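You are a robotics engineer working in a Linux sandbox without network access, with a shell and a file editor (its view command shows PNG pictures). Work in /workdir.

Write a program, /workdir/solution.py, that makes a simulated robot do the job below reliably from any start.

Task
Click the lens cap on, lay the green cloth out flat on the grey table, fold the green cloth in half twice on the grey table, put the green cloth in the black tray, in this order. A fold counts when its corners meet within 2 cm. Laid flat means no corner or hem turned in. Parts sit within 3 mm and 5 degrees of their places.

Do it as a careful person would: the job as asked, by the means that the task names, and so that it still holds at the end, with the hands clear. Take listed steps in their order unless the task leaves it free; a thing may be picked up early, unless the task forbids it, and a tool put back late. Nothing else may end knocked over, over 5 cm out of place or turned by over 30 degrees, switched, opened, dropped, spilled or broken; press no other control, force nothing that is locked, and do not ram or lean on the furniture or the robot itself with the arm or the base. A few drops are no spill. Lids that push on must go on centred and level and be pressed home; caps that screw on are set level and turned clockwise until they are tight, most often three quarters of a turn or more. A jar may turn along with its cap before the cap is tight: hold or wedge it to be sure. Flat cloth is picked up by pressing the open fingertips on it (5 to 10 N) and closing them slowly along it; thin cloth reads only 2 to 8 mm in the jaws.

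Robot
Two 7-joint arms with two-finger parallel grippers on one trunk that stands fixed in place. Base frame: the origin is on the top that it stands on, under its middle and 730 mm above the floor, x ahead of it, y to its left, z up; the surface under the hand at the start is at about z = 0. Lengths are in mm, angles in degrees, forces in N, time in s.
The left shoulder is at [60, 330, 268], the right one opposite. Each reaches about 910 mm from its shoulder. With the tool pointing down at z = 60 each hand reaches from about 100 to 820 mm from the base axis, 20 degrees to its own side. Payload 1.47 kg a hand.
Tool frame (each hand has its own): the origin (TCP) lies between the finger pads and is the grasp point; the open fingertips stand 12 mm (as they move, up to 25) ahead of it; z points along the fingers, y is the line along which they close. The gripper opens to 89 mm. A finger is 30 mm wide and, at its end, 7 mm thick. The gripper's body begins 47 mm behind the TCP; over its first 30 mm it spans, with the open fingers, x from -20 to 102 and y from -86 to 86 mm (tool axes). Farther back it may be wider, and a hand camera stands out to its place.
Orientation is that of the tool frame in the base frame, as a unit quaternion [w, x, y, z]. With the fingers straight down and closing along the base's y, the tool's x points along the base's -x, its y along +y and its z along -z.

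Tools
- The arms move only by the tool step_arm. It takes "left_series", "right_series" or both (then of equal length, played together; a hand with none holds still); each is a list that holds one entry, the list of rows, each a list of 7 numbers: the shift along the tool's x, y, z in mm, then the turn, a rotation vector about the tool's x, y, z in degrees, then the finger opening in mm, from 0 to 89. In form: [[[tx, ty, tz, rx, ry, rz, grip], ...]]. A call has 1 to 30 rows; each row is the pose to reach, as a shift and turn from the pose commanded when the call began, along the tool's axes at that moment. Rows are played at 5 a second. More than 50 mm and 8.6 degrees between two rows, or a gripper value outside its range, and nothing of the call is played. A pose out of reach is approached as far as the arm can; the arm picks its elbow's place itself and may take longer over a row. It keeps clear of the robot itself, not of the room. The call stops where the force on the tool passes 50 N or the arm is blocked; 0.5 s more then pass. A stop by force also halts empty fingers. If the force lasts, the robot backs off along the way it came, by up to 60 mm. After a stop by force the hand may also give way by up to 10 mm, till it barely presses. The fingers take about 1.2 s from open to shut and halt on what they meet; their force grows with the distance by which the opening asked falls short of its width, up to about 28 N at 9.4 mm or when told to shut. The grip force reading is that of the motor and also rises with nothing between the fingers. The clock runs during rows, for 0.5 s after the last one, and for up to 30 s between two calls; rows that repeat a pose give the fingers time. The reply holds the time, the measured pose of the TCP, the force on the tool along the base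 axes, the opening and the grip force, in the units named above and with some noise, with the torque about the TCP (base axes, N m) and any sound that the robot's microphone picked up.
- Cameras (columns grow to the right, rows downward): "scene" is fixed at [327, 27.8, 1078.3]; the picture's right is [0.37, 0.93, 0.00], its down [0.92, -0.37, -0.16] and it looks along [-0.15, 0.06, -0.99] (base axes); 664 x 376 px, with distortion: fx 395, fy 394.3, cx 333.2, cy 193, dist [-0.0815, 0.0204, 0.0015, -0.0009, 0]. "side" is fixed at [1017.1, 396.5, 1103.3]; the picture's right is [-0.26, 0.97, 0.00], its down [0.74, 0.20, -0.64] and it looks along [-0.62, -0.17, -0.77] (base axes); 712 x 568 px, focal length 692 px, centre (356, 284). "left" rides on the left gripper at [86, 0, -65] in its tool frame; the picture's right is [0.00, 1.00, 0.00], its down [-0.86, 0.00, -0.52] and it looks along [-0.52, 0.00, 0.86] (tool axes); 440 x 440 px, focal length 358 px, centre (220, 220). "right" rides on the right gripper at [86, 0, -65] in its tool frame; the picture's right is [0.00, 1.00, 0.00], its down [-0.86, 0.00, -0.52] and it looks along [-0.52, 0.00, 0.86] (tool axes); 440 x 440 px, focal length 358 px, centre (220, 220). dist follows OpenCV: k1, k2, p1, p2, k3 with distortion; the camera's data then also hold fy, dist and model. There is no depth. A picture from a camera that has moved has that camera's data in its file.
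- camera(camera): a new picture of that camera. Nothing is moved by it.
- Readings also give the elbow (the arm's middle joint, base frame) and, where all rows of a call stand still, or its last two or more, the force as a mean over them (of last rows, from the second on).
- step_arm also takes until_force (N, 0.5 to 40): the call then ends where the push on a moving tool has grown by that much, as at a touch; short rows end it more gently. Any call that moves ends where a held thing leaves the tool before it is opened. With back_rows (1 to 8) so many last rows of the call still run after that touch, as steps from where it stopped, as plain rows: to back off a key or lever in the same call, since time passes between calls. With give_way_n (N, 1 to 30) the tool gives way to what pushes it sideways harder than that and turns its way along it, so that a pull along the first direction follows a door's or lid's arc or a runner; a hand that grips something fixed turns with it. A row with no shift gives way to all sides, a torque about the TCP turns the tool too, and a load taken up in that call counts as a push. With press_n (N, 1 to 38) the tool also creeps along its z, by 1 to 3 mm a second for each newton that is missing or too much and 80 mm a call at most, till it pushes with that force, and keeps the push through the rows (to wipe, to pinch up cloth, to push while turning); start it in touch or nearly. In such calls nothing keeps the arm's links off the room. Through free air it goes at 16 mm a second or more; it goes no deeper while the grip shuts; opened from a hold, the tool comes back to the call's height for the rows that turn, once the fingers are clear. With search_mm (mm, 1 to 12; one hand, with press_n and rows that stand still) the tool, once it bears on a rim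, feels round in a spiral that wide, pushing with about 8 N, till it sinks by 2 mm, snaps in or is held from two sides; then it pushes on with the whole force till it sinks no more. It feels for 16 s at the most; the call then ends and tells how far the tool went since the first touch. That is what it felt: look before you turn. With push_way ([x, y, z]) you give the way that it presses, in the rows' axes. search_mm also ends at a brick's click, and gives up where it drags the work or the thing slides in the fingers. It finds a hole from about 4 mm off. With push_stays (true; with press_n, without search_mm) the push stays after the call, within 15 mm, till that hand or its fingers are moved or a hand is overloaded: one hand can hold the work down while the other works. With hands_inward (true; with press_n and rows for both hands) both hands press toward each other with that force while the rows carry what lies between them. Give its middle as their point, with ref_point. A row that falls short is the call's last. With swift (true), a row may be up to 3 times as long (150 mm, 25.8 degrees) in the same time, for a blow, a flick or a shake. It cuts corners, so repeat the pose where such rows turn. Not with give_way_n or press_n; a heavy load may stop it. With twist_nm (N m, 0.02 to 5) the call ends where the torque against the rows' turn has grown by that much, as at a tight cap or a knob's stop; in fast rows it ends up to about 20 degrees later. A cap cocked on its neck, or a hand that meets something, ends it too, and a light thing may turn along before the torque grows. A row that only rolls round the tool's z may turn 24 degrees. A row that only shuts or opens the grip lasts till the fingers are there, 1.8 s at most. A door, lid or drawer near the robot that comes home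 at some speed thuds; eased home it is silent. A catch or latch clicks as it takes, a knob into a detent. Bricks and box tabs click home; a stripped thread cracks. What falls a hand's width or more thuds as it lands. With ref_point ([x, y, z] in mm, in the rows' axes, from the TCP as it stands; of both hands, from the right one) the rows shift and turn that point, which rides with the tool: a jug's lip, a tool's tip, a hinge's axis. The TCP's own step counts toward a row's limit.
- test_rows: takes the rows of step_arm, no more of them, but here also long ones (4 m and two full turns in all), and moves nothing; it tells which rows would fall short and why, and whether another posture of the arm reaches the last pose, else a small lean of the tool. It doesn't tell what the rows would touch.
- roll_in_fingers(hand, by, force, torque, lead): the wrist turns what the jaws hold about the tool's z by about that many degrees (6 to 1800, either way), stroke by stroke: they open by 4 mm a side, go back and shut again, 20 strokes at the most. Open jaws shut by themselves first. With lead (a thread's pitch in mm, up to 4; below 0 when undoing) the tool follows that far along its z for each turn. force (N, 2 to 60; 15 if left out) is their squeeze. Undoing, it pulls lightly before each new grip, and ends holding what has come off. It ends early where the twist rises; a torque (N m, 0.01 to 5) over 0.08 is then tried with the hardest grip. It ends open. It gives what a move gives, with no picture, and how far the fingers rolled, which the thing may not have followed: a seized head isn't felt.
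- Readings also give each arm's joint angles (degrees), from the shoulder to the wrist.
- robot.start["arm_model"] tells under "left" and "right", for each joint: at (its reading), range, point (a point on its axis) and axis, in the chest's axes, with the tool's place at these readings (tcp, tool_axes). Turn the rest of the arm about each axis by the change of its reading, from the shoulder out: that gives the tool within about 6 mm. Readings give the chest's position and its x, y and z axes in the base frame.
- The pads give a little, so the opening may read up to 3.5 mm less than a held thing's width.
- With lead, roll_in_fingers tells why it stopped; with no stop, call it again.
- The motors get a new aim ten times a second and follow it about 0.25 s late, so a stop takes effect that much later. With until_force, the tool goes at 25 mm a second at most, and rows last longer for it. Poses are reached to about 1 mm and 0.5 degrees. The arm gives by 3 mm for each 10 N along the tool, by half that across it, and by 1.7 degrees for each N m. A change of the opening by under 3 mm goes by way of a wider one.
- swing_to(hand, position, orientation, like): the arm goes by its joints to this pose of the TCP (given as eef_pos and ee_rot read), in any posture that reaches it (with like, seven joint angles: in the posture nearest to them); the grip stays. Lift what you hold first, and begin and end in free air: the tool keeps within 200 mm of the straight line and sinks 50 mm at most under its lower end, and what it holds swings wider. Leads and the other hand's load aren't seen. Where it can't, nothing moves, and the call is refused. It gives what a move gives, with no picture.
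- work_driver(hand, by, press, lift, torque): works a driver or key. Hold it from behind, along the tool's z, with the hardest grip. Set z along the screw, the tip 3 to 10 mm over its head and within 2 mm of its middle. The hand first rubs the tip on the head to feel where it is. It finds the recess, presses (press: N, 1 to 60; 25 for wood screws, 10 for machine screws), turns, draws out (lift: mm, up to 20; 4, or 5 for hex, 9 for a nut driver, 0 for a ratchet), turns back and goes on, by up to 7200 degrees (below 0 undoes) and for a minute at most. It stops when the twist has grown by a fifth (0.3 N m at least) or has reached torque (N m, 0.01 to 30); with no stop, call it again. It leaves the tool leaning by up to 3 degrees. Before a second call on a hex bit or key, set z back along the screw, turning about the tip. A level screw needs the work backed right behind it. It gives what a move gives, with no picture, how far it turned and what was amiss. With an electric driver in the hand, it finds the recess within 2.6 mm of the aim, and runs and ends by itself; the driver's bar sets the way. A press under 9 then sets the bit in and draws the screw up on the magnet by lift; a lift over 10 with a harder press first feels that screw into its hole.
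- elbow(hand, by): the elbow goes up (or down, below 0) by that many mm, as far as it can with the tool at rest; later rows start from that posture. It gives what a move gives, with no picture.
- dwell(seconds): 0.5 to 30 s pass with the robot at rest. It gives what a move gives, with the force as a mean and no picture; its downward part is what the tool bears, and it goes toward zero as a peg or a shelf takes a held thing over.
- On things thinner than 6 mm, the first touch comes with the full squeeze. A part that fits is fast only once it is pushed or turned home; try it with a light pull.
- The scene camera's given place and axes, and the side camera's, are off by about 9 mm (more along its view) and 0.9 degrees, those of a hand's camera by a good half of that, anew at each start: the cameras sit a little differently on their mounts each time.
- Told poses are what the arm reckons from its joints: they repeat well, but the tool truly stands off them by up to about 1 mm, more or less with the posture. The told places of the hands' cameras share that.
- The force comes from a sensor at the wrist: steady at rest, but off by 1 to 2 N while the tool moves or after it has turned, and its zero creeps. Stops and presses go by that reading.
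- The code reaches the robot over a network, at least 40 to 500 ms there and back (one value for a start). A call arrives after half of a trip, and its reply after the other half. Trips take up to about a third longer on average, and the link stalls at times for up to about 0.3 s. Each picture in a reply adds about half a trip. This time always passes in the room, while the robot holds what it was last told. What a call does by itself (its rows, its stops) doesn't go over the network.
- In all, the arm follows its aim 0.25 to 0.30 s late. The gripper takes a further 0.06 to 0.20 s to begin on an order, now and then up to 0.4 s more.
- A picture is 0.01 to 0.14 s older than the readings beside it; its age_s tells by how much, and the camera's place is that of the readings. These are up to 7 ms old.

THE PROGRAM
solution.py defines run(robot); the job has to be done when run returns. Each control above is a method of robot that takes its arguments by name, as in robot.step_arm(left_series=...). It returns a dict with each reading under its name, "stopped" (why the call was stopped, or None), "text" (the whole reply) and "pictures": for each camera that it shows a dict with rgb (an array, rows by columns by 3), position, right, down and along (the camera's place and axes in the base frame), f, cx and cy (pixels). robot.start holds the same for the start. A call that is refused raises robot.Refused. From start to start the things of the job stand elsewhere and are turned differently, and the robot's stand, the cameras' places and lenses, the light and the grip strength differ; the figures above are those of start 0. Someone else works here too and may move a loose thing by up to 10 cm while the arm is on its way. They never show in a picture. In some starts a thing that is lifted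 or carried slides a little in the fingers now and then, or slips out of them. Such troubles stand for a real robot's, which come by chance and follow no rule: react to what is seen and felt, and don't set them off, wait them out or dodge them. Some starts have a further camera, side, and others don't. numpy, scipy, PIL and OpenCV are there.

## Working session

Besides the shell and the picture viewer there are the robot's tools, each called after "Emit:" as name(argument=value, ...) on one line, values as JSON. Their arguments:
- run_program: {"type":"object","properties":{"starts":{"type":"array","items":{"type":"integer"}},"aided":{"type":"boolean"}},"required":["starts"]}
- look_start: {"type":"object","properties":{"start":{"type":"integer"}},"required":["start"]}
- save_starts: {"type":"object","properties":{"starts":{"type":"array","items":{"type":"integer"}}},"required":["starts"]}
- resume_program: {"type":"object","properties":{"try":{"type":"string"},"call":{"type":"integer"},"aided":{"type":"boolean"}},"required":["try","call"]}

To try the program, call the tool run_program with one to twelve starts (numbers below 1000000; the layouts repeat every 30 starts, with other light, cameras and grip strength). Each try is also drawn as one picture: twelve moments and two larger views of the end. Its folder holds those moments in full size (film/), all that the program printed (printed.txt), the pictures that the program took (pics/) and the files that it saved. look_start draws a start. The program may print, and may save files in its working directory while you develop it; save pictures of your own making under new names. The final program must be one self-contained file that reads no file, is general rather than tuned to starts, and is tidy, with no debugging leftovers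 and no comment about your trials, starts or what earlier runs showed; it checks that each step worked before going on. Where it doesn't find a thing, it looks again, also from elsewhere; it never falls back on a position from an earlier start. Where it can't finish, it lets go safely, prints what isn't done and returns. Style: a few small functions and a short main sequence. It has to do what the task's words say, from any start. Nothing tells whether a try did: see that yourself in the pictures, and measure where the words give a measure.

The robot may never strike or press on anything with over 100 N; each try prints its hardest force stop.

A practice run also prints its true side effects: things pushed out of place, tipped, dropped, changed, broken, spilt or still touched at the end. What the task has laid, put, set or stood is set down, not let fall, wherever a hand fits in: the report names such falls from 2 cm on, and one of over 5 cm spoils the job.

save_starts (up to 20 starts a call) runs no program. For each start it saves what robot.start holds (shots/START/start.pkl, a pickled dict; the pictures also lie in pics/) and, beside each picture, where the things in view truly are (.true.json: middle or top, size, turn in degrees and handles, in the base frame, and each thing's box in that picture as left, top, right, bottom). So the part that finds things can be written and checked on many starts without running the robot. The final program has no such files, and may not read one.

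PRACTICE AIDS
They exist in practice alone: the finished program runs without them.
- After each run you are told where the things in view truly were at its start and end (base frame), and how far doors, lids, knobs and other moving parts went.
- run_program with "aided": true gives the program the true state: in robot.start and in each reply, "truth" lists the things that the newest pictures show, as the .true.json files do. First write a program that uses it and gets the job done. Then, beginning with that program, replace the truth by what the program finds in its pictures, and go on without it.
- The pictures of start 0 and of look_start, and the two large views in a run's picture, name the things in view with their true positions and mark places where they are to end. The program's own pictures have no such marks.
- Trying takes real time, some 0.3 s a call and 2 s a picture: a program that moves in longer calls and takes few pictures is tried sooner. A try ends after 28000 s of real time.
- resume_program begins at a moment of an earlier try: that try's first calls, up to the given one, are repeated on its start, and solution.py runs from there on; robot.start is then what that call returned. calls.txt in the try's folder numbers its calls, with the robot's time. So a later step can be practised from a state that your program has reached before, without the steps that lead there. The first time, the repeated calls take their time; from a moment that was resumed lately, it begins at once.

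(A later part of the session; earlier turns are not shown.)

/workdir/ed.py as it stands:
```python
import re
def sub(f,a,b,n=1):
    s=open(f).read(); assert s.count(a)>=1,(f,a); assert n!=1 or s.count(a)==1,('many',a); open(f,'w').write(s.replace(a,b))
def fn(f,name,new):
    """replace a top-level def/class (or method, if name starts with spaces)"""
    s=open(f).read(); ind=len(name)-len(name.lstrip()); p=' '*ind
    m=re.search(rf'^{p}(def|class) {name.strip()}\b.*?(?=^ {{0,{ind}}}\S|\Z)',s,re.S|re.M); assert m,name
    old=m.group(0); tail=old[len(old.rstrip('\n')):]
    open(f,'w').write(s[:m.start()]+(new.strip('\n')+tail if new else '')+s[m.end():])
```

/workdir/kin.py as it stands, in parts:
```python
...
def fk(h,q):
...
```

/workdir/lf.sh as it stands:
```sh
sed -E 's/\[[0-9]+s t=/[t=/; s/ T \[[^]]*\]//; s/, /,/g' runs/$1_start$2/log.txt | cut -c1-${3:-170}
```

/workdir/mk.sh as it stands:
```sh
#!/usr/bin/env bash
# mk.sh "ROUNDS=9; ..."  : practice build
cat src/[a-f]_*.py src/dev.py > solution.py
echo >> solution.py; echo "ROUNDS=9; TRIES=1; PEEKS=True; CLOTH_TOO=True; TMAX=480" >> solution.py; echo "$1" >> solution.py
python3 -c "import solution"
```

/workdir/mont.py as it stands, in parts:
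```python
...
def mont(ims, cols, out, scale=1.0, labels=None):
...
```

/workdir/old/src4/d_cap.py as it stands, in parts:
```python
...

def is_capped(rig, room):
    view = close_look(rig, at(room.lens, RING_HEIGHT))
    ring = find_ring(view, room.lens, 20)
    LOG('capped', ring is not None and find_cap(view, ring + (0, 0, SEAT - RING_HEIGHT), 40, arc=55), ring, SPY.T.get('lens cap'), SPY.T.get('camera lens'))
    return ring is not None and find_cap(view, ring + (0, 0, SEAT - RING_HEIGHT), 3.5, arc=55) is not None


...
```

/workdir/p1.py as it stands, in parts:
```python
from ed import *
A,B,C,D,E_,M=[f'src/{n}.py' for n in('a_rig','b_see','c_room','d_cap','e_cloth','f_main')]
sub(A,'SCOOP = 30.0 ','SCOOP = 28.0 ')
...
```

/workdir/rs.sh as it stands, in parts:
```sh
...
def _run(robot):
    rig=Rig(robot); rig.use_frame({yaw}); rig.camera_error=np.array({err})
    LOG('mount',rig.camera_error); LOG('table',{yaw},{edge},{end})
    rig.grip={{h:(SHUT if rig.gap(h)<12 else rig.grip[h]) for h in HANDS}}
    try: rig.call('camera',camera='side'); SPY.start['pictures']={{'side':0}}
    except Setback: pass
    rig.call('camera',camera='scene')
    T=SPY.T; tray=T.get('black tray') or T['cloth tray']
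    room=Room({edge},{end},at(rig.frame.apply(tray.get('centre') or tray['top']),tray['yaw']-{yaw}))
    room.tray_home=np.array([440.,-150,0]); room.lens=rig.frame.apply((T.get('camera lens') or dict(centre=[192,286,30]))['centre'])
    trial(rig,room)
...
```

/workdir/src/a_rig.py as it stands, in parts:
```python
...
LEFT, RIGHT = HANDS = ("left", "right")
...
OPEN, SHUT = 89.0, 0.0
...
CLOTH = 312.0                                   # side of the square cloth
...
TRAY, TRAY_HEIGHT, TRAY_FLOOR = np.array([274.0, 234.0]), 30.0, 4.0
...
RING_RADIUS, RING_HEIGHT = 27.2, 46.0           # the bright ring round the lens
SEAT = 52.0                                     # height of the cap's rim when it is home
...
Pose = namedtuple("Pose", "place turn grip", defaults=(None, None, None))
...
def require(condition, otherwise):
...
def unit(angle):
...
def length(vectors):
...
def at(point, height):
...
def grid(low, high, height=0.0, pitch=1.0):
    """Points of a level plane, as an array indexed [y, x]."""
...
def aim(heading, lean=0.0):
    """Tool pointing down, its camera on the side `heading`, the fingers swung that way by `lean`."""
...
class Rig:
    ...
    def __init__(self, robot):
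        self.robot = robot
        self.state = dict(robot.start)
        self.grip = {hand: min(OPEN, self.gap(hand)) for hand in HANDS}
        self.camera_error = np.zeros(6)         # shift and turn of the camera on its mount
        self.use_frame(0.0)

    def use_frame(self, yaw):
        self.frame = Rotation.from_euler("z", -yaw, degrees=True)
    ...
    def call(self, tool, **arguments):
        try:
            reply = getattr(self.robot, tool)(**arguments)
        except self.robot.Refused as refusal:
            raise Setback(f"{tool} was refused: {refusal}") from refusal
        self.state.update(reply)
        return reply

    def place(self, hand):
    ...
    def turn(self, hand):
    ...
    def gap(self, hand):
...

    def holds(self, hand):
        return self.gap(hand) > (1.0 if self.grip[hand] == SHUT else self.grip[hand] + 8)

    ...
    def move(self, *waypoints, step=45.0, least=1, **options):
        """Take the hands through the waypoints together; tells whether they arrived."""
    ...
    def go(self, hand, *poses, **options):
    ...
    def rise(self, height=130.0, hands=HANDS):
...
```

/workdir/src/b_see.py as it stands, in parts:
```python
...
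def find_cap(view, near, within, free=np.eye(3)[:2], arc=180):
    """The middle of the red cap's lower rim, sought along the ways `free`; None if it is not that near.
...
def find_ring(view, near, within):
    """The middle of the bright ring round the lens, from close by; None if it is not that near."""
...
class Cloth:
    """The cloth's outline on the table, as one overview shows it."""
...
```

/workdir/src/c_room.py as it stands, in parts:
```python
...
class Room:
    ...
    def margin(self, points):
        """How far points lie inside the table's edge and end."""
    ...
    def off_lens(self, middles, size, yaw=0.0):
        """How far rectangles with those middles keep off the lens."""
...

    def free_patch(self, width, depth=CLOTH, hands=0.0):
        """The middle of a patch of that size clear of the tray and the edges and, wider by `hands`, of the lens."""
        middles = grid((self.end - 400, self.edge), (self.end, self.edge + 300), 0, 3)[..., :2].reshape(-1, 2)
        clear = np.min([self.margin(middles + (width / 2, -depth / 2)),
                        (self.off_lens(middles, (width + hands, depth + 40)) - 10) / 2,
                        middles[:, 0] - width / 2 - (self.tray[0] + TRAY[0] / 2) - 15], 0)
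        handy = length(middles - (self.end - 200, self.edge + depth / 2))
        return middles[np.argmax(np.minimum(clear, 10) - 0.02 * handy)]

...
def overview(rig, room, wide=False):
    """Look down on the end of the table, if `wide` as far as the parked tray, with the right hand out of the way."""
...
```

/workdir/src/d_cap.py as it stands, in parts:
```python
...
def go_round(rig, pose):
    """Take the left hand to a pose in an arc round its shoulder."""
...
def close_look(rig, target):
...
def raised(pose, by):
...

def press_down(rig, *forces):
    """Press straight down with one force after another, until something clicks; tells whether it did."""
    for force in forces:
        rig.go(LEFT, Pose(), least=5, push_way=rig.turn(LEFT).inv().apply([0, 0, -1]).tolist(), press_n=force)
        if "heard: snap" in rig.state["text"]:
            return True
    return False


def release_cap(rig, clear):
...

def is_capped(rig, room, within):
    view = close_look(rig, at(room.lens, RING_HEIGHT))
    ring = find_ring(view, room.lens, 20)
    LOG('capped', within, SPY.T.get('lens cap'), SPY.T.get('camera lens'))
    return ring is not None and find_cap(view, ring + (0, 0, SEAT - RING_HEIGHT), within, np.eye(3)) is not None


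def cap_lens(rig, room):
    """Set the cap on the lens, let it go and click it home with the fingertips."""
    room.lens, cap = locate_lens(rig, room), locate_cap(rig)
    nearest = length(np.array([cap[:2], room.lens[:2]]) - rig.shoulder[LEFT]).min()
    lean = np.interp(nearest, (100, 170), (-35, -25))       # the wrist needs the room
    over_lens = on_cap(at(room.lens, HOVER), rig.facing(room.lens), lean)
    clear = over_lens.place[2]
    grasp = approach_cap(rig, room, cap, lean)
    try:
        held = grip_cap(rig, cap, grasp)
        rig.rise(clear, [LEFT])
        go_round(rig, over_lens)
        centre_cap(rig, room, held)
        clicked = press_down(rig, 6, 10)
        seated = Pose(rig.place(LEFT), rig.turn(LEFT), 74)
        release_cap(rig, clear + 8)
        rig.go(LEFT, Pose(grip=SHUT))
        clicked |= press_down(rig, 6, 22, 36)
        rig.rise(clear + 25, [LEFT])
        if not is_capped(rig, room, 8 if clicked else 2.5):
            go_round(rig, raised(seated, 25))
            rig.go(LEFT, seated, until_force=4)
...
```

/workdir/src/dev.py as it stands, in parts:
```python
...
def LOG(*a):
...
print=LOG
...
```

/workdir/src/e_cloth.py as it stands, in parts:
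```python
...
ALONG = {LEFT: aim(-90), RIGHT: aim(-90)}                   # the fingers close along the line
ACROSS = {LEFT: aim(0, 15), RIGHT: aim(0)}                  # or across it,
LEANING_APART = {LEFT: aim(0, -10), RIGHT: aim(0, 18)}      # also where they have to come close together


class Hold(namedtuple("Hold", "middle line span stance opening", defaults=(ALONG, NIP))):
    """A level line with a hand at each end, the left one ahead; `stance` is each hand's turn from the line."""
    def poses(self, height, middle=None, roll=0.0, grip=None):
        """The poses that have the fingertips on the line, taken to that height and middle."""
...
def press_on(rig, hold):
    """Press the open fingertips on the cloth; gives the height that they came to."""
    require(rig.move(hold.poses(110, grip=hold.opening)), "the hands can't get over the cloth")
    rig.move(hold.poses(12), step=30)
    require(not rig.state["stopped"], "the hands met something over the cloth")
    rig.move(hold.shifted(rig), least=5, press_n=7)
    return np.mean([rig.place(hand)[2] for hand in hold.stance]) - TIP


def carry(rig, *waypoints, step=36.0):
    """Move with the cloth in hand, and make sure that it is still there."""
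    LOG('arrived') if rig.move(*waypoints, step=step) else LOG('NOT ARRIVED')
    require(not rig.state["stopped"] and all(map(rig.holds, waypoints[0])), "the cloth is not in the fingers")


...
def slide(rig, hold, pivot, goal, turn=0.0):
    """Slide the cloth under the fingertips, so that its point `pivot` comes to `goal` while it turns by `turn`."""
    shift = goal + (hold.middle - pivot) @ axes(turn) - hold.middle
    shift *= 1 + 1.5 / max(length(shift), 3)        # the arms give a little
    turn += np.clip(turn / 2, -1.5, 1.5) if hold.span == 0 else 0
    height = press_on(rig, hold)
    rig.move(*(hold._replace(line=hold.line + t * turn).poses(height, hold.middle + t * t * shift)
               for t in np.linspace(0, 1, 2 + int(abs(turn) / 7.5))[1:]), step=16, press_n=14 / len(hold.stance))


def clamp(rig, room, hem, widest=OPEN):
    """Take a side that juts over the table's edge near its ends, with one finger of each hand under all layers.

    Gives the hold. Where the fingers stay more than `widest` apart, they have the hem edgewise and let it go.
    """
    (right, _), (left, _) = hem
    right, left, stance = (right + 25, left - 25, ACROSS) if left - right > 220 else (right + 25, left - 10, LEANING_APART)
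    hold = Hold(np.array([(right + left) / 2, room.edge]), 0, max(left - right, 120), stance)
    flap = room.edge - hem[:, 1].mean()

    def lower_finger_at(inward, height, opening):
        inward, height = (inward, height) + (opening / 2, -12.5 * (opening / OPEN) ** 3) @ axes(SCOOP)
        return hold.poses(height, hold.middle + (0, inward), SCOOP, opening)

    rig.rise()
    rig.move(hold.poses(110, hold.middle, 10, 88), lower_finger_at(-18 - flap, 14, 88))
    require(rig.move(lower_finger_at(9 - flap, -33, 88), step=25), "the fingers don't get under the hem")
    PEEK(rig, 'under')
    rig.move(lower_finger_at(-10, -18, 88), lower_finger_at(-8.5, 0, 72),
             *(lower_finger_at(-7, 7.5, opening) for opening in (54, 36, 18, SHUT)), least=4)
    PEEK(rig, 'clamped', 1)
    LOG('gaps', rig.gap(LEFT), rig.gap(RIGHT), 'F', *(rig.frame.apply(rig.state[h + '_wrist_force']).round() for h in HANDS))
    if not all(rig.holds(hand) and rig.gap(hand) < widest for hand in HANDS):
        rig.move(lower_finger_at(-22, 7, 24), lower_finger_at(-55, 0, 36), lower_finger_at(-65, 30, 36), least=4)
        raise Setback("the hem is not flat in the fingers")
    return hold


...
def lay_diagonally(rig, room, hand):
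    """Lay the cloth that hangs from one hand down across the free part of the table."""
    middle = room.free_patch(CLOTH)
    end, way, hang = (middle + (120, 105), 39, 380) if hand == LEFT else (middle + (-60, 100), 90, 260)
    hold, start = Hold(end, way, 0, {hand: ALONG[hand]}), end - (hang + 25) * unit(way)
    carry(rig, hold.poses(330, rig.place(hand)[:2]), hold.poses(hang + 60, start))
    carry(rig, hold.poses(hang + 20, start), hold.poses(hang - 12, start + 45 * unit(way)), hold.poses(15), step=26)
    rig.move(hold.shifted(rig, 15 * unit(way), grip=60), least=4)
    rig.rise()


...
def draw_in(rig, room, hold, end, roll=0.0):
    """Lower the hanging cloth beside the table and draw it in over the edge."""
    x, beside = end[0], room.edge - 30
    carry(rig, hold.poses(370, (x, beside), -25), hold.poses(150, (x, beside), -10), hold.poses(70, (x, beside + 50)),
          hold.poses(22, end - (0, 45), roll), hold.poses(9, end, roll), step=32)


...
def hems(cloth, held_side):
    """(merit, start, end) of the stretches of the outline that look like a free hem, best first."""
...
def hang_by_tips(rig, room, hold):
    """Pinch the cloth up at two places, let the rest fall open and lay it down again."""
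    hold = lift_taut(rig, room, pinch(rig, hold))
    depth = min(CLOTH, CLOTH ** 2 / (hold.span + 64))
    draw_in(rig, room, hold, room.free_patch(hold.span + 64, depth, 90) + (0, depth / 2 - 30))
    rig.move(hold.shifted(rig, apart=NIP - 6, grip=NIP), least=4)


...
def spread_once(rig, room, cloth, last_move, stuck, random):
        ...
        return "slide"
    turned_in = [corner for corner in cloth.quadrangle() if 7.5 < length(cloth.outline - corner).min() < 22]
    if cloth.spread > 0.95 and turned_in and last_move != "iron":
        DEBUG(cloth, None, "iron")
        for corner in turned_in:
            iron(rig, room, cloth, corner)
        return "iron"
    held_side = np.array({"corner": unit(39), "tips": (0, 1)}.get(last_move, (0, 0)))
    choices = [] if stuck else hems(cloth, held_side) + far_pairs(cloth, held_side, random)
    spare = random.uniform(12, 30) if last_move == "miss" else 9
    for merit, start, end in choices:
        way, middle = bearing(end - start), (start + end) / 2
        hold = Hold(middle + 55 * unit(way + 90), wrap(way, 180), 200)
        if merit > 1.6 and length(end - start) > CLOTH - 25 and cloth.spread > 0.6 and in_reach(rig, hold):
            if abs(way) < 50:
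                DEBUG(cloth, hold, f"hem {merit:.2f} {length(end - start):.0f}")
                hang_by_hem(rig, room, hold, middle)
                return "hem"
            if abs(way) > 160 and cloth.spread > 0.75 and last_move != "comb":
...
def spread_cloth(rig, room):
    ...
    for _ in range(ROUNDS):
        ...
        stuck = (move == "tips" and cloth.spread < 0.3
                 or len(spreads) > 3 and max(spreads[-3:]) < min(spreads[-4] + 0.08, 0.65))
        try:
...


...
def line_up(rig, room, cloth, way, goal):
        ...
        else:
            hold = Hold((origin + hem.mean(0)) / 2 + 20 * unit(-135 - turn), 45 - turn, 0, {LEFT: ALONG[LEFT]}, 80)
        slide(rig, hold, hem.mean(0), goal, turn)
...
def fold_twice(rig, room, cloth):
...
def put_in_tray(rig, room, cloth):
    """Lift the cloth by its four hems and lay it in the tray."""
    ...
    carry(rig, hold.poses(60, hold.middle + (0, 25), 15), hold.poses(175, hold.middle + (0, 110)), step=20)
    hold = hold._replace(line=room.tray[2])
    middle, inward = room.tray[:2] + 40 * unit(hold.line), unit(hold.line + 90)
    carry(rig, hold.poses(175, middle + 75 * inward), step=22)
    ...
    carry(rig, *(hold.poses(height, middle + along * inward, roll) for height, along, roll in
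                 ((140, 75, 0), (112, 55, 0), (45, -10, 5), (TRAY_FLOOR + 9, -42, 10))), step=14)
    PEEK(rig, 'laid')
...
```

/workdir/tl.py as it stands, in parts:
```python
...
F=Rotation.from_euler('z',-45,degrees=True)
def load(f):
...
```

View /workdir/v/a.png

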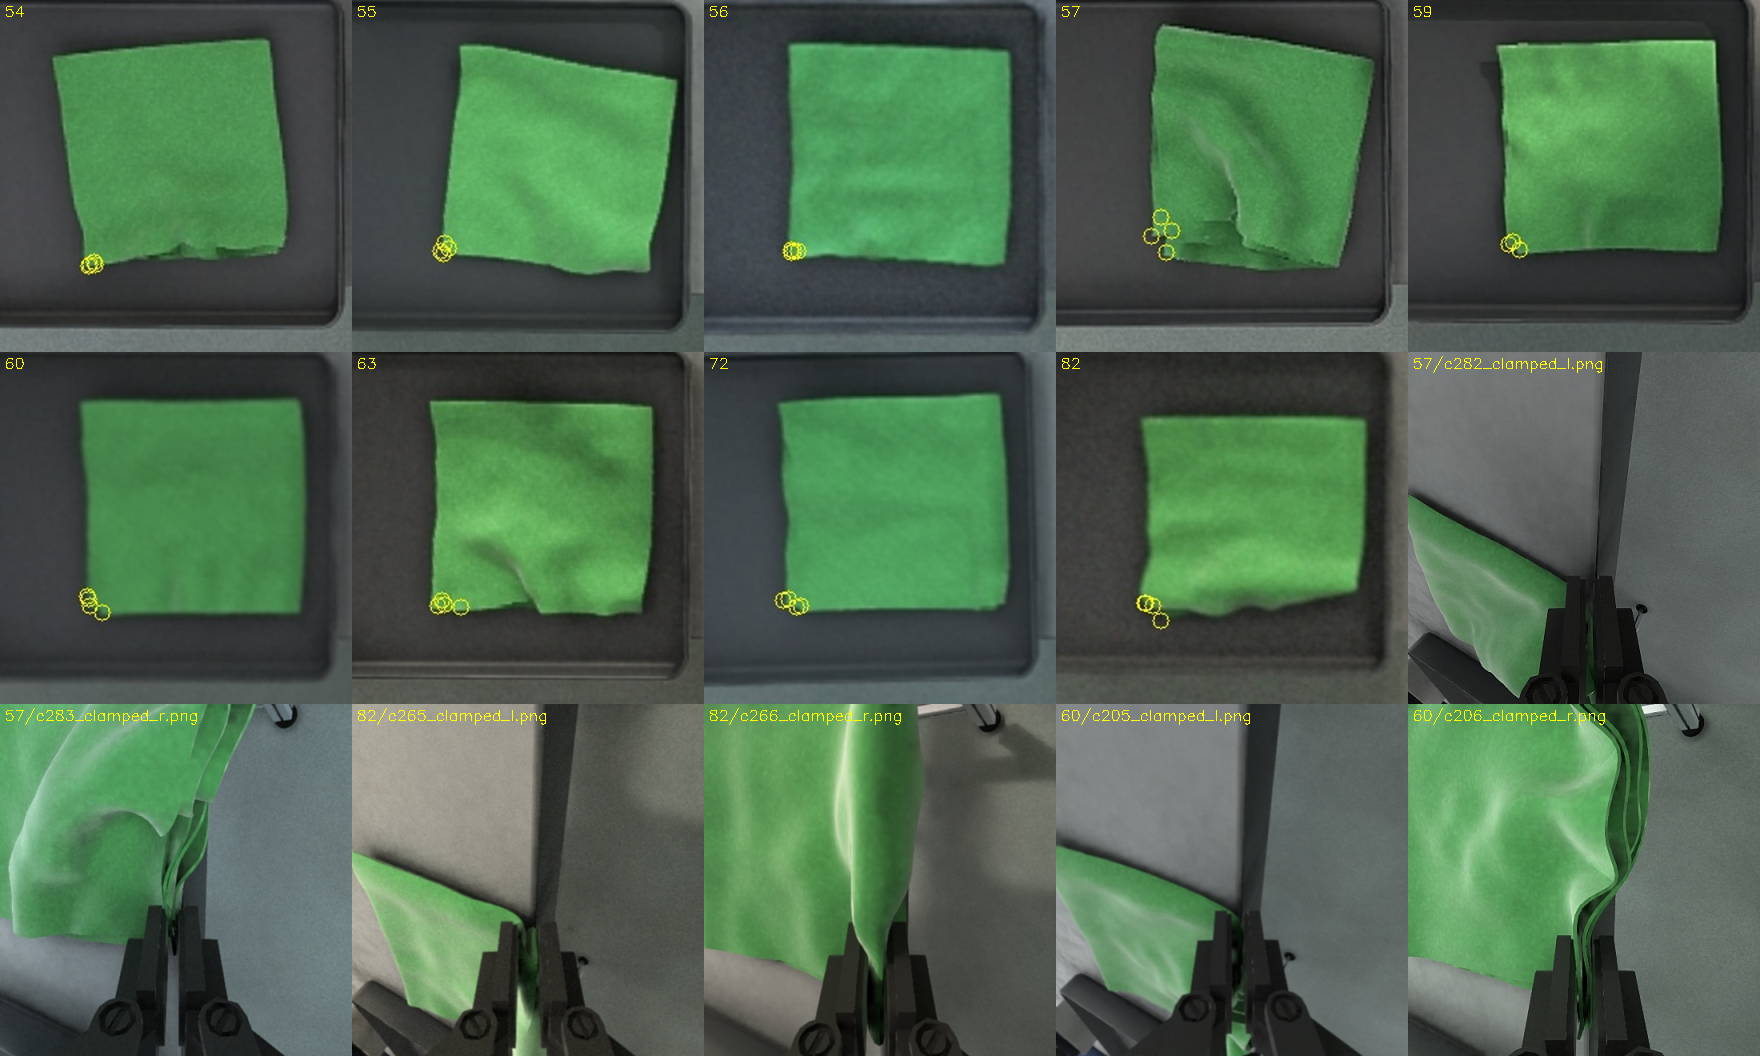

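```bash
cd /workdir && for s in 54 55; do sed -n '/^CLOTH.* fold2/,$p' runs/034_start$s/log.txt | grep -E "^PEEK|^CLOTH|edge|right.*gap [0-9]\.[0-9] " | sed -E 's/ T \[[^]]*\]//'| cut -c1-170; echo; done; python3 - <<'E'
from mont import *
import glob
ims=[];lab=[]
for s in (54,55,82):
    for f in sorted(glob.glob(f'runs/034_start{s}/c*.png'))[-4:]: ims.append(cv2.imread(f)); lab.append(f[14:])
mont(ims,6,'v/a.png',0.7,lab)
E
```

```text
CLOTH 179 t=384 fold2 sp 0.26 | ([[331, -33, 2], [336, -36, 1], [328, -38, 8], [329, -35, 6]], 0.26, 14.0) [4, 5, 6, 8, 9, 11]
# edge [[-67.8, 312.1], [-61.0, 155.3]] 87.5
CLOTH 189 t=404 fold-edge sp 0.20 | ([[327, -325, 2], [330, -320, 1], [330, -330, 7], [328, -328, 7]], 0.19, 41.0) [3, 6, 6, 8, 10, 12]
# edge [[-77.5, -25.0], [78.3, -6.0]] -6.9
CLOTH 197 t=419 fold-edge sp 0.20 | ([[331, -300, 2], [336, -295, 1], [333, -305, 7], [332, -303, 6]], 0.2, 40.0) [2, 5, 7, 7, 10, 12]
# edge [[-82.7, 5.8], [74.0, -4.0]] 3.6
CLOTH 204 t=433 fold-edge sp 0.20 | ([[331, -308, 2], [336, -303, 1], [334, -315, 6], [333, -312, 6]], 0.21, 39.0) [3, 6, 7, 9, 11, 13]
# edge [[-82.5, 5.3], [74.2, -3.2]] 3.1
CLOTH 211 t=444 fold-edge sp 0.21 | ([[333, -316, 2], [337, -310, 1], [336, -322, 6], [334, -320, 6]], 0.21, 38.0) [3, 6, 7, 8, 12, 13]
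# edge [[-81.3, 3.3], [75.5, -3.1]] 2.4
PEEK 214 under ([[333, -316, 2], [337, -310, 1], [336, -322, 6], [334, -320, 6]], 0.21, 38.0) max 13
215 [1151s t=457.3] right [333.4, -343.4, 29.0] F [-0.4, 0.2, 0.1] gap 0.0 21.2 q [9, 29, 22, 122, 47, 29, -54] E [-32, -368, 502] 
PEEK 216 clamped ([[329, -316, 2], [334, -311, 1], [332, -322, 6], [330, -320, 6]], 0.22, 38.0) max 12
CLOTH 226 t=474 fold-edge sp 0.22 | ([[329, -316, 2], [334, -311, 1], [332, -322, 7], [330, -320, 6]], 0.22, 37.0) [3, 6, 7, 8, 11, 13]
# edge [[-63.9, 35.4], [48.1, -20.6]] 26.6
CLOTH 234 t=488 fold-edge sp 0.22 | ([[334, -352, -5], [337, -342, -8], [339, -358, 1], [337, -356, 0]], 0.22, 40.0) [3, 7, 10, 11, 16, 18]
# edge [[-60.6, -3.1], [64.6, -0.6]] -1.1
PEEK 237 under ([[327, -351, -4], [330, -341, -8], [324, -352, 3], [325, -353, 1]], 0.24, 36.0) max 17
238 [1246s t=500.7] right [339.8, -342.9, 30.4] F [0.1, 0.6, 3.6] gap 4.3 27.0 q [8, 30, 23, 121, 45, 29, -52] E [-30, -371, 499] 
PEEK 239 clamped ([[331, -344, 29], [335, -339, 21], [327, -344, 35], [327, -344, 34]], 0.23, 35.0) max 17
242 [1276s t=505.7] right [337.5, -215.0, 195.1] F [0.5, -0.1, -0.4] gap 4.3 27.2 q [40, 3, 12, 125, -5, 34, 11] E [-124, -271, 558] 
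243 [1294s t=509.0] right [91.8, -161.4, 197.9] F [0.1, -0.1, -0.6] gap 4.3 26.9 q [55, -48, 17, 165, 7, 45, 20] E [-375, -294, 502] 
PEEK 244 hung ([[83, -163, 197], [88, -163, 189], [80, -161, 203], [81, -161, 201]], 0.07, 203.0) max 16
245 [1322s t=513.8] right [94.0, -280.9, 36.8] F [0.7, 0.8, 4.3] gap 4.3 26.9 q [83, -18, -46, 179, 16, -3, -23] E [-214, -341, 557] 
PEEK 246 laid ([[85, -281, 35], [90, -281, 27], [82, -280, 42], [82, -281, 40]], 0.23, 42.0) max 17
CLOTH 252 t=525 tray sp 0.26 | ([[77, -312, 8], [76, -310, 5], [73, -312, 18], [72, -313, 14]], 0.26, 26.0) [4, 4, 8, 10, 11, 13]
256 [1357s t=533.1] right [89.3, -351.5, 35.6] F [-0.4, -0.1, -0.2] gap 2.8 24.3 q [20, -9, 12, 165, 5, 24, -18] E [-182, -268, 565] 
257 [1363s t=537.0] right [394.8, -307.7, 35.3] F [0.4, -0.7, 0.5] gap 2.8 24.3 q [32, 37, 12, 99, -10, 46, 4] E [24, -315, 470] 

CLOTH 219 t=381 fold2 sp 0.26 | ([[317, -31, 2], [313, -34, 1], [307, -34, 7], [308, -33, 5]], 0.27, 19.0) [2, 5, 6, 8, 10, 12]
# edge [[-89.7, 311.9], [-82.2, 155.1]] 87.3
CLOTH 229 t=398 fold-edge sp 0.22 | ([[299, -315, 2], [299, -319, 1], [297, -327, 5], [296, -322, 3]], 0.24, 36.0) [4, 5, 5, 8, 9, 13]
# edge [[-98.4, -9.9], [58.3, -18.7]] 3.2
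CLOTH 237 t=408 fold-edge sp 0.23 | ([[315, -307, 2], [316, -312, 1], [314, -320, 5], [313, -315, 3]], 0.23, 35.0) [5, 5, 5, 8, 9, 13]
# edge [[-81.2, -2.3], [75.7, -4.4]] 0.8
CLOTH 244 t=418 fold-edge sp 0.23 | ([[317, -305, 2], [317, -310, 1], [316, -317, 5], [315, -315, 3]], 0.24, 35.0) [3, 5, 6, 8, 10, 12]
# edge [[-79.5, -0.2], [77.5, -3.0]] 1.0
PEEK 247 under ([[317, -305, 2], [317, -310, 1], [315, -318, 6], [314, -314, 3]], 0.24, 35.0) max 14
248 [1210s t=430.6] right [332.7, -341.0, 27.7] F [-0.1, 0.8, -0.1] gap 0.0 16.9 q [8, 29, 23, 122, 48, 29, -55] E [-32, -369, 502] 
PEEK 249 clamped ([[316, -306, 2], [316, -310, 1], [314, -317, 5], [313, -315, 3]], 0.25, 34.0) max 12
CLOTH 259 t=445 fold-edge sp 0.25 | ([[316, -306, 2], [316, -310, 1], [313, -316, 5], [313, -315, 3]], 0.26, 21.0) [2, 4, 6, 8, 10, 11]
# edge [[-83.1, 26.7], [68.0, -7.1]] 12.6
CLOTH 267 t=458 fold-edge sp 0.24 | ([[318, -332, 1], [319, -336, 0], [318, -344, 4], [317, -341, 2]], 0.26, 20.0) [4, 4, 6, 9, 9, 12]
# edge [[-77.2, 0.6], [77.5, -1.8]] 0.9
PEEK 270 under ([[317, -333, 1], [320, -337, 0], [318, -344, 3], [317, -342, 2]], 0.25, 18.0) max 11
271 [1297s t=470.1] right [336.1, -341.3, 31.1] F [0.3, 1.8, 5.5] gap 4.3 22.7 q [8, 29, 24, 122, 47, 29, -54] E [-32, -370, 502] 
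PEEK 272 clamped ([[324, -335, 20], [325, -337, 21], [322, -339, 32], [323, -339, 28]], 0.22, 40.0) max 13
275 [1320s t=473.4] right [335.7, -213.4, 195.0] F [0.1, 0.4, 0.5] gap 4.3 22.7 q [40, 3, 12, 125, -6, 34, 12] E [-125, -270, 558] 
276 [1341s t=476.5] right [95.1, -152.4, 198.2] F [0.0, 0.1, 0.0] gap 4.3 23.1 q [56, -46, 18, 164, 7, 45, 21] E [-366, -293, 508] 
PEEK 277 hung ([[82, -153, 186], [84, -153, 188], [81, -151, 198], [81, -151, 194]], 0.06, 211.0) max 12
278 [1366s t=480.7] right [96.5, -272.0, 38.7] F [-1.3, 2.6, 12.8] gap 4.3 22.8 q [83, -18, -45, 179, 14, -3, -20] E [-212, -339, 558] 
PEEK 279 laid ([[84, -271, 27], [86, -272, 28], [83, -271, 39], [83, -271, 35]], 0.2, 51.0) max 12
CLOTH 285 t=491 tray sp 0.26 | ([[79, -287, 5], [82, -291, 5], [78, -295, 10], [76, -293, 8]], 0.25, 28.0) [3, 5, 7, 7, 8, 9]
289 [1393s t=497.1] right [89.4, -344.1, 36.1] F [-0.4, -0.1, 0.8] gap 2.9 20.2 q [20, -10, 13, 166, 6, 24, -17] E [-185, -267, 565] 
290 [1400s t=502.1] right [467.3, -210.9, 35.7] F [0.8, 0.6, -0.9] gap 2.9 20.1 q [42, 52, 13, 74, -12, 56, 7] E [71, -278, 410] 
```

View /workdir/v/a.png

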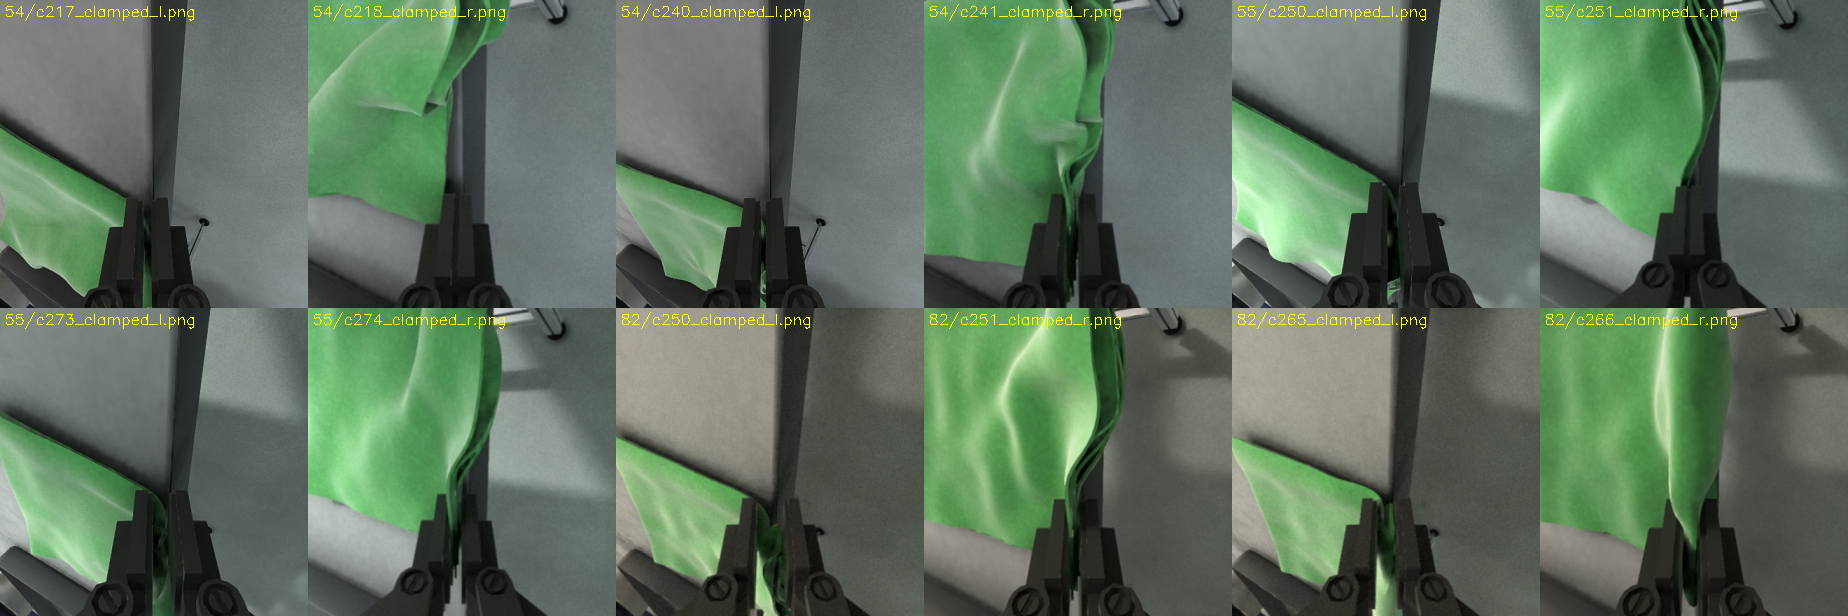

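```bash
cd /workdir && cat > ik.py <<'E'
from kin import fk,M
from tl import *
exec(open('src/e_cloth.py').read())
def best(h,pose):
    """largest elbow bend that reaches the pose (23 = stretched)"""
    def res(q):
        p,R,_,_=fk(h,q); return np.r_[F.apply(p)-pose.place,5*((F*Rotation.from_matrix(R)).inv()*pose.turn).as_rotvec(degrees=True),0.002*q[2]]
    o=None
    for q7 in(-60,90):
        f=optimize.least_squares(res,[30,20,0,80,0,80,q7])
        if o is None or f.cost<o.cost: o=f
    return round(o.x[3]),round(float(np.sqrt(2*o.cost)),1)
if __name__=='__main__':
  for st,sp in((ALONG,170),(ALONG,260),(ALONG,380),(ACROSS,262)):
    for x in (440,460,480,500):
        h=Hold(np.array([x,-355.]),0,sp,st)
        print(sp,x,[[best(k,p) for k,p in h.poses(z,None,r).items()] for z,r in((370,-25),(350,-25),(150,-10))])
E
python3 ik.py
```

```text
170 440 [[(92, 0.0), (74, 0.0)], [(96, 0.0), (78, 0.0)], [(102, 0.0), (104, 0.0)]]
170 460 [[(90, 0.0), (67, 0.0)], [(93, 0.0), (72, 0.0)], [(99, 0.0), (99, 0.0)]]
170 480 [[(87, 0.0), (58, 0.0)], [(90, 0.0), (64, 0.0)], [(97, 0.0), (93, 0.0)]]
170 500 [[(83, 0.0), (47, 0.0)], [(87, 0.0), (55, 0.0)], [(94, 0.0), (87, 0.0)]]
260 440 [[(86, 0.0), (87, 0.0)], [(90, 0.0), (91, 0.0)], [(96, 0.0), (115, 0.0)]]
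260 460 [[(82, 0.0), (81, 0.0)], [(86, 0.0), (85, 0.0)], [(93, 0.0), (110, 0.0)]]
260 480 [[(79, 0.0), (75, 0.0)], [(83, 0.0), (80, 0.0)], [(89, 0.0), (105, 0.0)]]
260 500 [[(75, 0.0), (68, 0.0)], [(79, 0.0), (73, 0.0)], [(86, 0.0), (100, 0.0)]]
380 440 [[(75, 0.0), (100, 0.0)], [(79, 0.0), (104, 0.0)], [(86, 0.0), (128, 0.0)]]
380 460 [[(70, 0.0), (96, 0.0)], [(74, 0.0), (100, 0.0)], [(82, 0.0), (124, 0.0)]]
380 480 [[(65, 0.0), (92, 0.0)], [(70, 0.0), (95, 0.0)], [(77, 0.0), (120, 0.0)]]
380 500 [[(58, 0.0), (87, 0.0)], [(64, 0.0), (91, 0.0)], [(72, 0.0), (115, 0.0)]]
262 440 [[(97, 0.0), (87, 0.0)], [(100, 0.0), (91, 0.0)], [(105, 0.0), (115, 0.0)]]
262 460 [[(94, 0.0), (82, 0.0)], [(98, 0.0), (86, 0.0)], [(103, 0.0), (111, 0.0)]]
262 480 [[(92, 0.0), (76, 0.0)], [(95, 0.0), (80, 0.0)], [(100, 0.0), (106, 0.0)]]
262 500 [[(89, 0.0), (69, 0.0)], [(92, 0.0), (74, 0.0)], [(97, 0.0), (100, 0.0)]]
```

```bash
cd /workdir && cat > p2.py <<'E'
from ed import *
A,B,C,D,E_,M=[f'src/{n}.py' for n in('a_rig','b_see','c_room','d_cap','e_cloth','f_main')]
sub(A,'''        self.use_frame(0.0)

    def use_frame''','''        self.clicks = 0                         # heard so far
        self.use_frame(0.0)

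    def use_frame''')
sub(A,'''        self.state.update(reply)
''','''        self.state.update(reply)
        self.clicks += any("snap" in line for line in reply["text"].splitlines() if line.startswith("heard"))
''')
sub(A,'''    def holds(self, hand):''','''    def load(self, hand):
        return -self.state[hand + "_wrist_force"][2]

    def holds(self, hand):''')
fn(C,'    free_patch','''
    def free_patch(self, width=CLOTH, depth=CLOTH, hands=(0, 40)):
        """The middle of a patch of that size clear of the tray and the edges and, larger by `hands`, of the lens."""
        middles = grid((self.end - 400, self.edge), (self.end - 160, self.edge + 300), 0, 3)[..., :2].reshape(-1, 2)
        clear = np.min([self.margin(middles + (width / 2, -depth / 2)),
                        (self.off_lens(middles, np.add((width, depth), hands)) - 10) / 2,
                        middles[:, 0] - width / 2 - (self.tray[0] + TRAY[0] / 2) - 15], 0)
        handy = length(middles - (self.end - 200, self.edge + depth / 2))
        return middles[np.argmax(np.minimum(clear, 10) - 0.02 * handy)]
''')
sub(E_,'free_patch(CLOTH)','free_patch()',0)
sub(E_,'room.free_patch(hold.span + 64, depth, 90)','room.free_patch(max(hold.span + 64, CLOTH), depth, (60, 0))')
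sub(E_,'x, beside = end[0], room.edge - 30','x, beside = min(end[0], room.end - 180), room.edge - 30')
fn(D,'press_down','''
def press_down(rig, *forces):
    """Press straight down with one force after another, until something clicks."""
    clicks = rig.clicks
    for force in forces:
        if rig.clicks == clicks:
            rig.go(LEFT, Pose(), least=5, push_way=rig.turn(LEFT).inv().apply([0, 0, -1]).tolist(), press_n=force)
''')
fn(D,'is_capped','''
def is_capped(rig, room, within):
    view = close_look(rig, at(room.lens, RING_HEIGHT))
    ring = find_ring(view, room.lens, 20)
    LOG('capped', within, SPY.T.get('lens cap'), SPY.T.get('camera lens'))
    if ring is not None: LOG('seen', (c := find_cap(view, ring + (0, 0, SEAT - RING_HEIGHT), 20, np.eye(3))) is not None and (c - ring - (0, 0, 6)).round(1))  # DEV
    return ring is not None and find_cap(view, ring + (0, 0, SEAT - RING_HEIGHT), within, np.eye(3)) is not None


def holds_fast(rig, seated):
    """Grip the cap again and pull lightly. If the lens comes along, set it down; else the cap stays in the hand."""
    go_round(rig, raised(seated, 25))
    empty = rig.load(LEFT)
    rig.go(LEFT, seated, until_force=4)
    rig.go(LEFT, Pose(grip=40))
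    rig.go(LEFT, Pose(seated.place + (0, 0, 8)), Pose(), least=3)
    LOG('pull', rig.load(LEFT) - empty)
    if rig.load(LEFT) - empty < 1.5:
        return False
    rig.go(LEFT, Pose(seated.place), least=4)
    release_cap(rig, seated.place[2] + 30)
    return True
''')
s=open(D).read()
a=s.index("        clicked = press_down(rig, 6, 10)"); b=s.index("    except Setback:\n        put_cap_back")
s=s[:a]+'''        clicks = rig.clicks
        press_down(rig, 6, 10)
        seated = Pose(rig.place(LEFT), rig.turn(LEFT), 74)
        release_cap(rig, clear + 8)
        rig.go(LEFT, Pose(grip=SHUT))
        press_down(rig, 6, 22, 36)
        rig.rise(clear + 25, [LEFT])
        require(rig.clicks > clicks and is_capped(rig, room, 8) or holds_fast(rig, seated), "the cap didn't click")
'''+s[b:]
open(D,'w').write(s)
sub(D,'def is_capped(rig, room, within):','def is_capped(rig, room):')
sub(D,"LOG('capped', within, ","LOG('capped', ")
sub(D,"SEAT - RING_HEIGHT), within, np","SEAT - RING_HEIGHT), 8, np")
sub(D,"is_capped(rig, room, 8)","is_capped(rig, room)")
sub(E_,'''    LOG('arrived') if rig.move(*waypoints, step=step) else LOG('NOT ARRIVED')
    require(not rig.state["stopped"] and all''','''    require(rig.move(*waypoints, step=step) and all''')
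sub(E_,'''"the cloth is not in the fingers")''','''"the cloth didn't come along")''')
sub(E_,'np.clip(turn / 2, -1.5, 1.5)','np.clip(turn / 3, -3, 3)')
sub(E_,'press_n=14 / len(hold.stance))','press_n=7)')
sub(E_,'''hold = Hold((origin + hem.mean(0)) / 2 + 20 * unit(-135 - turn), 45 - turn, 0, {LEFT: ALONG[LEFT]}, 80)''',
'''hold = Hold((origin + hem.mean(0)) / 2 + 20 * unit(-135 - turn), 20 - turn, 0, {LEFT: ALONG[LEFT]}, 80)''')
sub(E_,'''    if not all(rig.holds(hand) and rig.gap(hand) < widest for hand in HANDS):
        rig.move(lower_finger_at(-22, 7, 24), lower_finger_at(-55, 0, 36), lower_finger_at(-65, 30, 36), least=4)
''','''    if not all(map(rig.holds, HANDS)) or rig.gap(RIGHT) > widest:
        rig.move(hold.poses(18, hold.middle - (0, 22), 12, 36), hold.poses(70, hold.middle - (0, 28)), least=4)
''')
sub(E_,'''    Gives the hold. Where the fingers stay more than `widest` apart, they have the hem edgewise and let it go.''',
'''    Gives the hold. If the right fingers stay more than `widest` apart, they have the hem edgewise and let it go.''')
sub(E_,'''require(rig.move(lower_finger_at(9 - flap, -33, 88), step=25), "the fingers don't get under the hem")''',
'''require(rig.move(lower_finger_at(-8 - flap, -20, 88), lower_finger_at(9 - flap, -33, 88), step=25),
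            "the fingers don't get under the hem")''')
sub(E_,'''also where they have to come close together
''','''also where they have to come close together
OVER_TRAY = {LEFT: aim(0, -18), RIGHT: aim(0, 10)}          # and near the right shoulder
''')
sub(E_,'hold = hold._replace(line=room.tray[2])','hold = hold._replace(line=room.tray[2], stance=OVER_TRAY)')
sub(E_,'room.tray[:2] + 40 * unit(hold.line)','room.tray[:2] + 32 * unit(hold.line)')
sub(E_,'(TRAY_FLOOR + 9, -42, 10)','(TRAY_FLOOR + 10, -42, 10)')
sub(E_,'''    choices = [] if stuck else hems(cloth, held_side) + far_pairs''','''    choices = hems(cloth, held_side) + far_pairs''')
sub(E_,'''    for merit, start, end in choices:
        if hold := hold_at_ends''','''    for merit, start, end in [] if stuck else choices:
        if hold := hold_at_ends''')
sub(E_,'min(spreads[-4] + 0.08, 0.65)','min(spreads[-4] + 0.08, 0.8)')
E
python3 p2.py; cat > ex/f6.py <<'E'
def trial(rig,room):
    room.capped=True
    put_in_tray(rig,room,fold_twice(rig,room,Cloth(overview(rig,room))))
E
bash rs.sh 024_start4 ex/f6.py; grep -h -B1 -A1 "heard" runs/034_start5*/log.txt | grep heard | sort | uniq -c | sort -rn | head
```

```text
      2 35  >> heard: snap
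      1 54  >> heard: snap
      1 52  >> heard: snap
      1 38  >> heard: snap
      1 37  >> heard: snap
```

Emit:
resume_program(try="024_start4", call=117, aided=true)

```text
start 4: the program ran to its end; ended at 426 s after 117 calls; force stops 0; side effects: cloth tray was pushed out of place; picture: runs/035_start4/film.png
truly, at the start (base frame, mm): camera lens middle [246.0, 433.0, 30.0], turned 69.0 degrees; lens cap middle [188.0, 297.0, 8.0], turned 32.0 degrees; green cloth middle [453.0, 235.0, 29.0], its own corners [[377.0, 220.0, 5.0], [459.0, 240.0, 5.0], [584.0, 263.0, 1.0], [407.0, 258.0, 23.0]], 19% lying open; grey table top [-7.0, 35.0, 0.0], turned 45.0 degrees; cloth tray top [370.0, 137.0, 4.0], turned 52.0 degrees; black tray middle [370.0, 137.0, 15.0], turned 52.0 degrees
truly, at the end (base frame, mm): camera lens middle [247.0, 433.0, 30.0], turned 69.0 degrees; lens cap middle [247.0, 433.0, 60.0], turned 75.0 degrees; green cloth middle [465.0, 95.0, -17.0], its own corners [[458.0, -4.0, -102.0], [312.0, 133.0, 8.0], [312.0, 131.0, 9.0], [472.0, -7.0, -105.0]], 36% lying open; grey table top [-7.0, 35.0, 0.0], turned 45.0 degrees; cloth tray top [249.0, -78.0, 4.0], turned 44.0 degrees; black tray middle [249.0, -78.0, 15.0], turned 44.0 degrees
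```

```bash
cd /workdir; python3 sm.py 035; bash lf.sh 035 4 250 | sed -n '/^CLOTH.*fold2/,$p' | cut -c1-190 | grep -vE "cam |hand': '|^# tray"
```

```text
4 : e FOLD1@29[8,12] e <hem is not flat in fingers> e e <hem is not flat in fingers> e e <hem is not flat in fingers> e e <hem is not flat in fingers> e <CRASH Traceback (most recent call last):>
```

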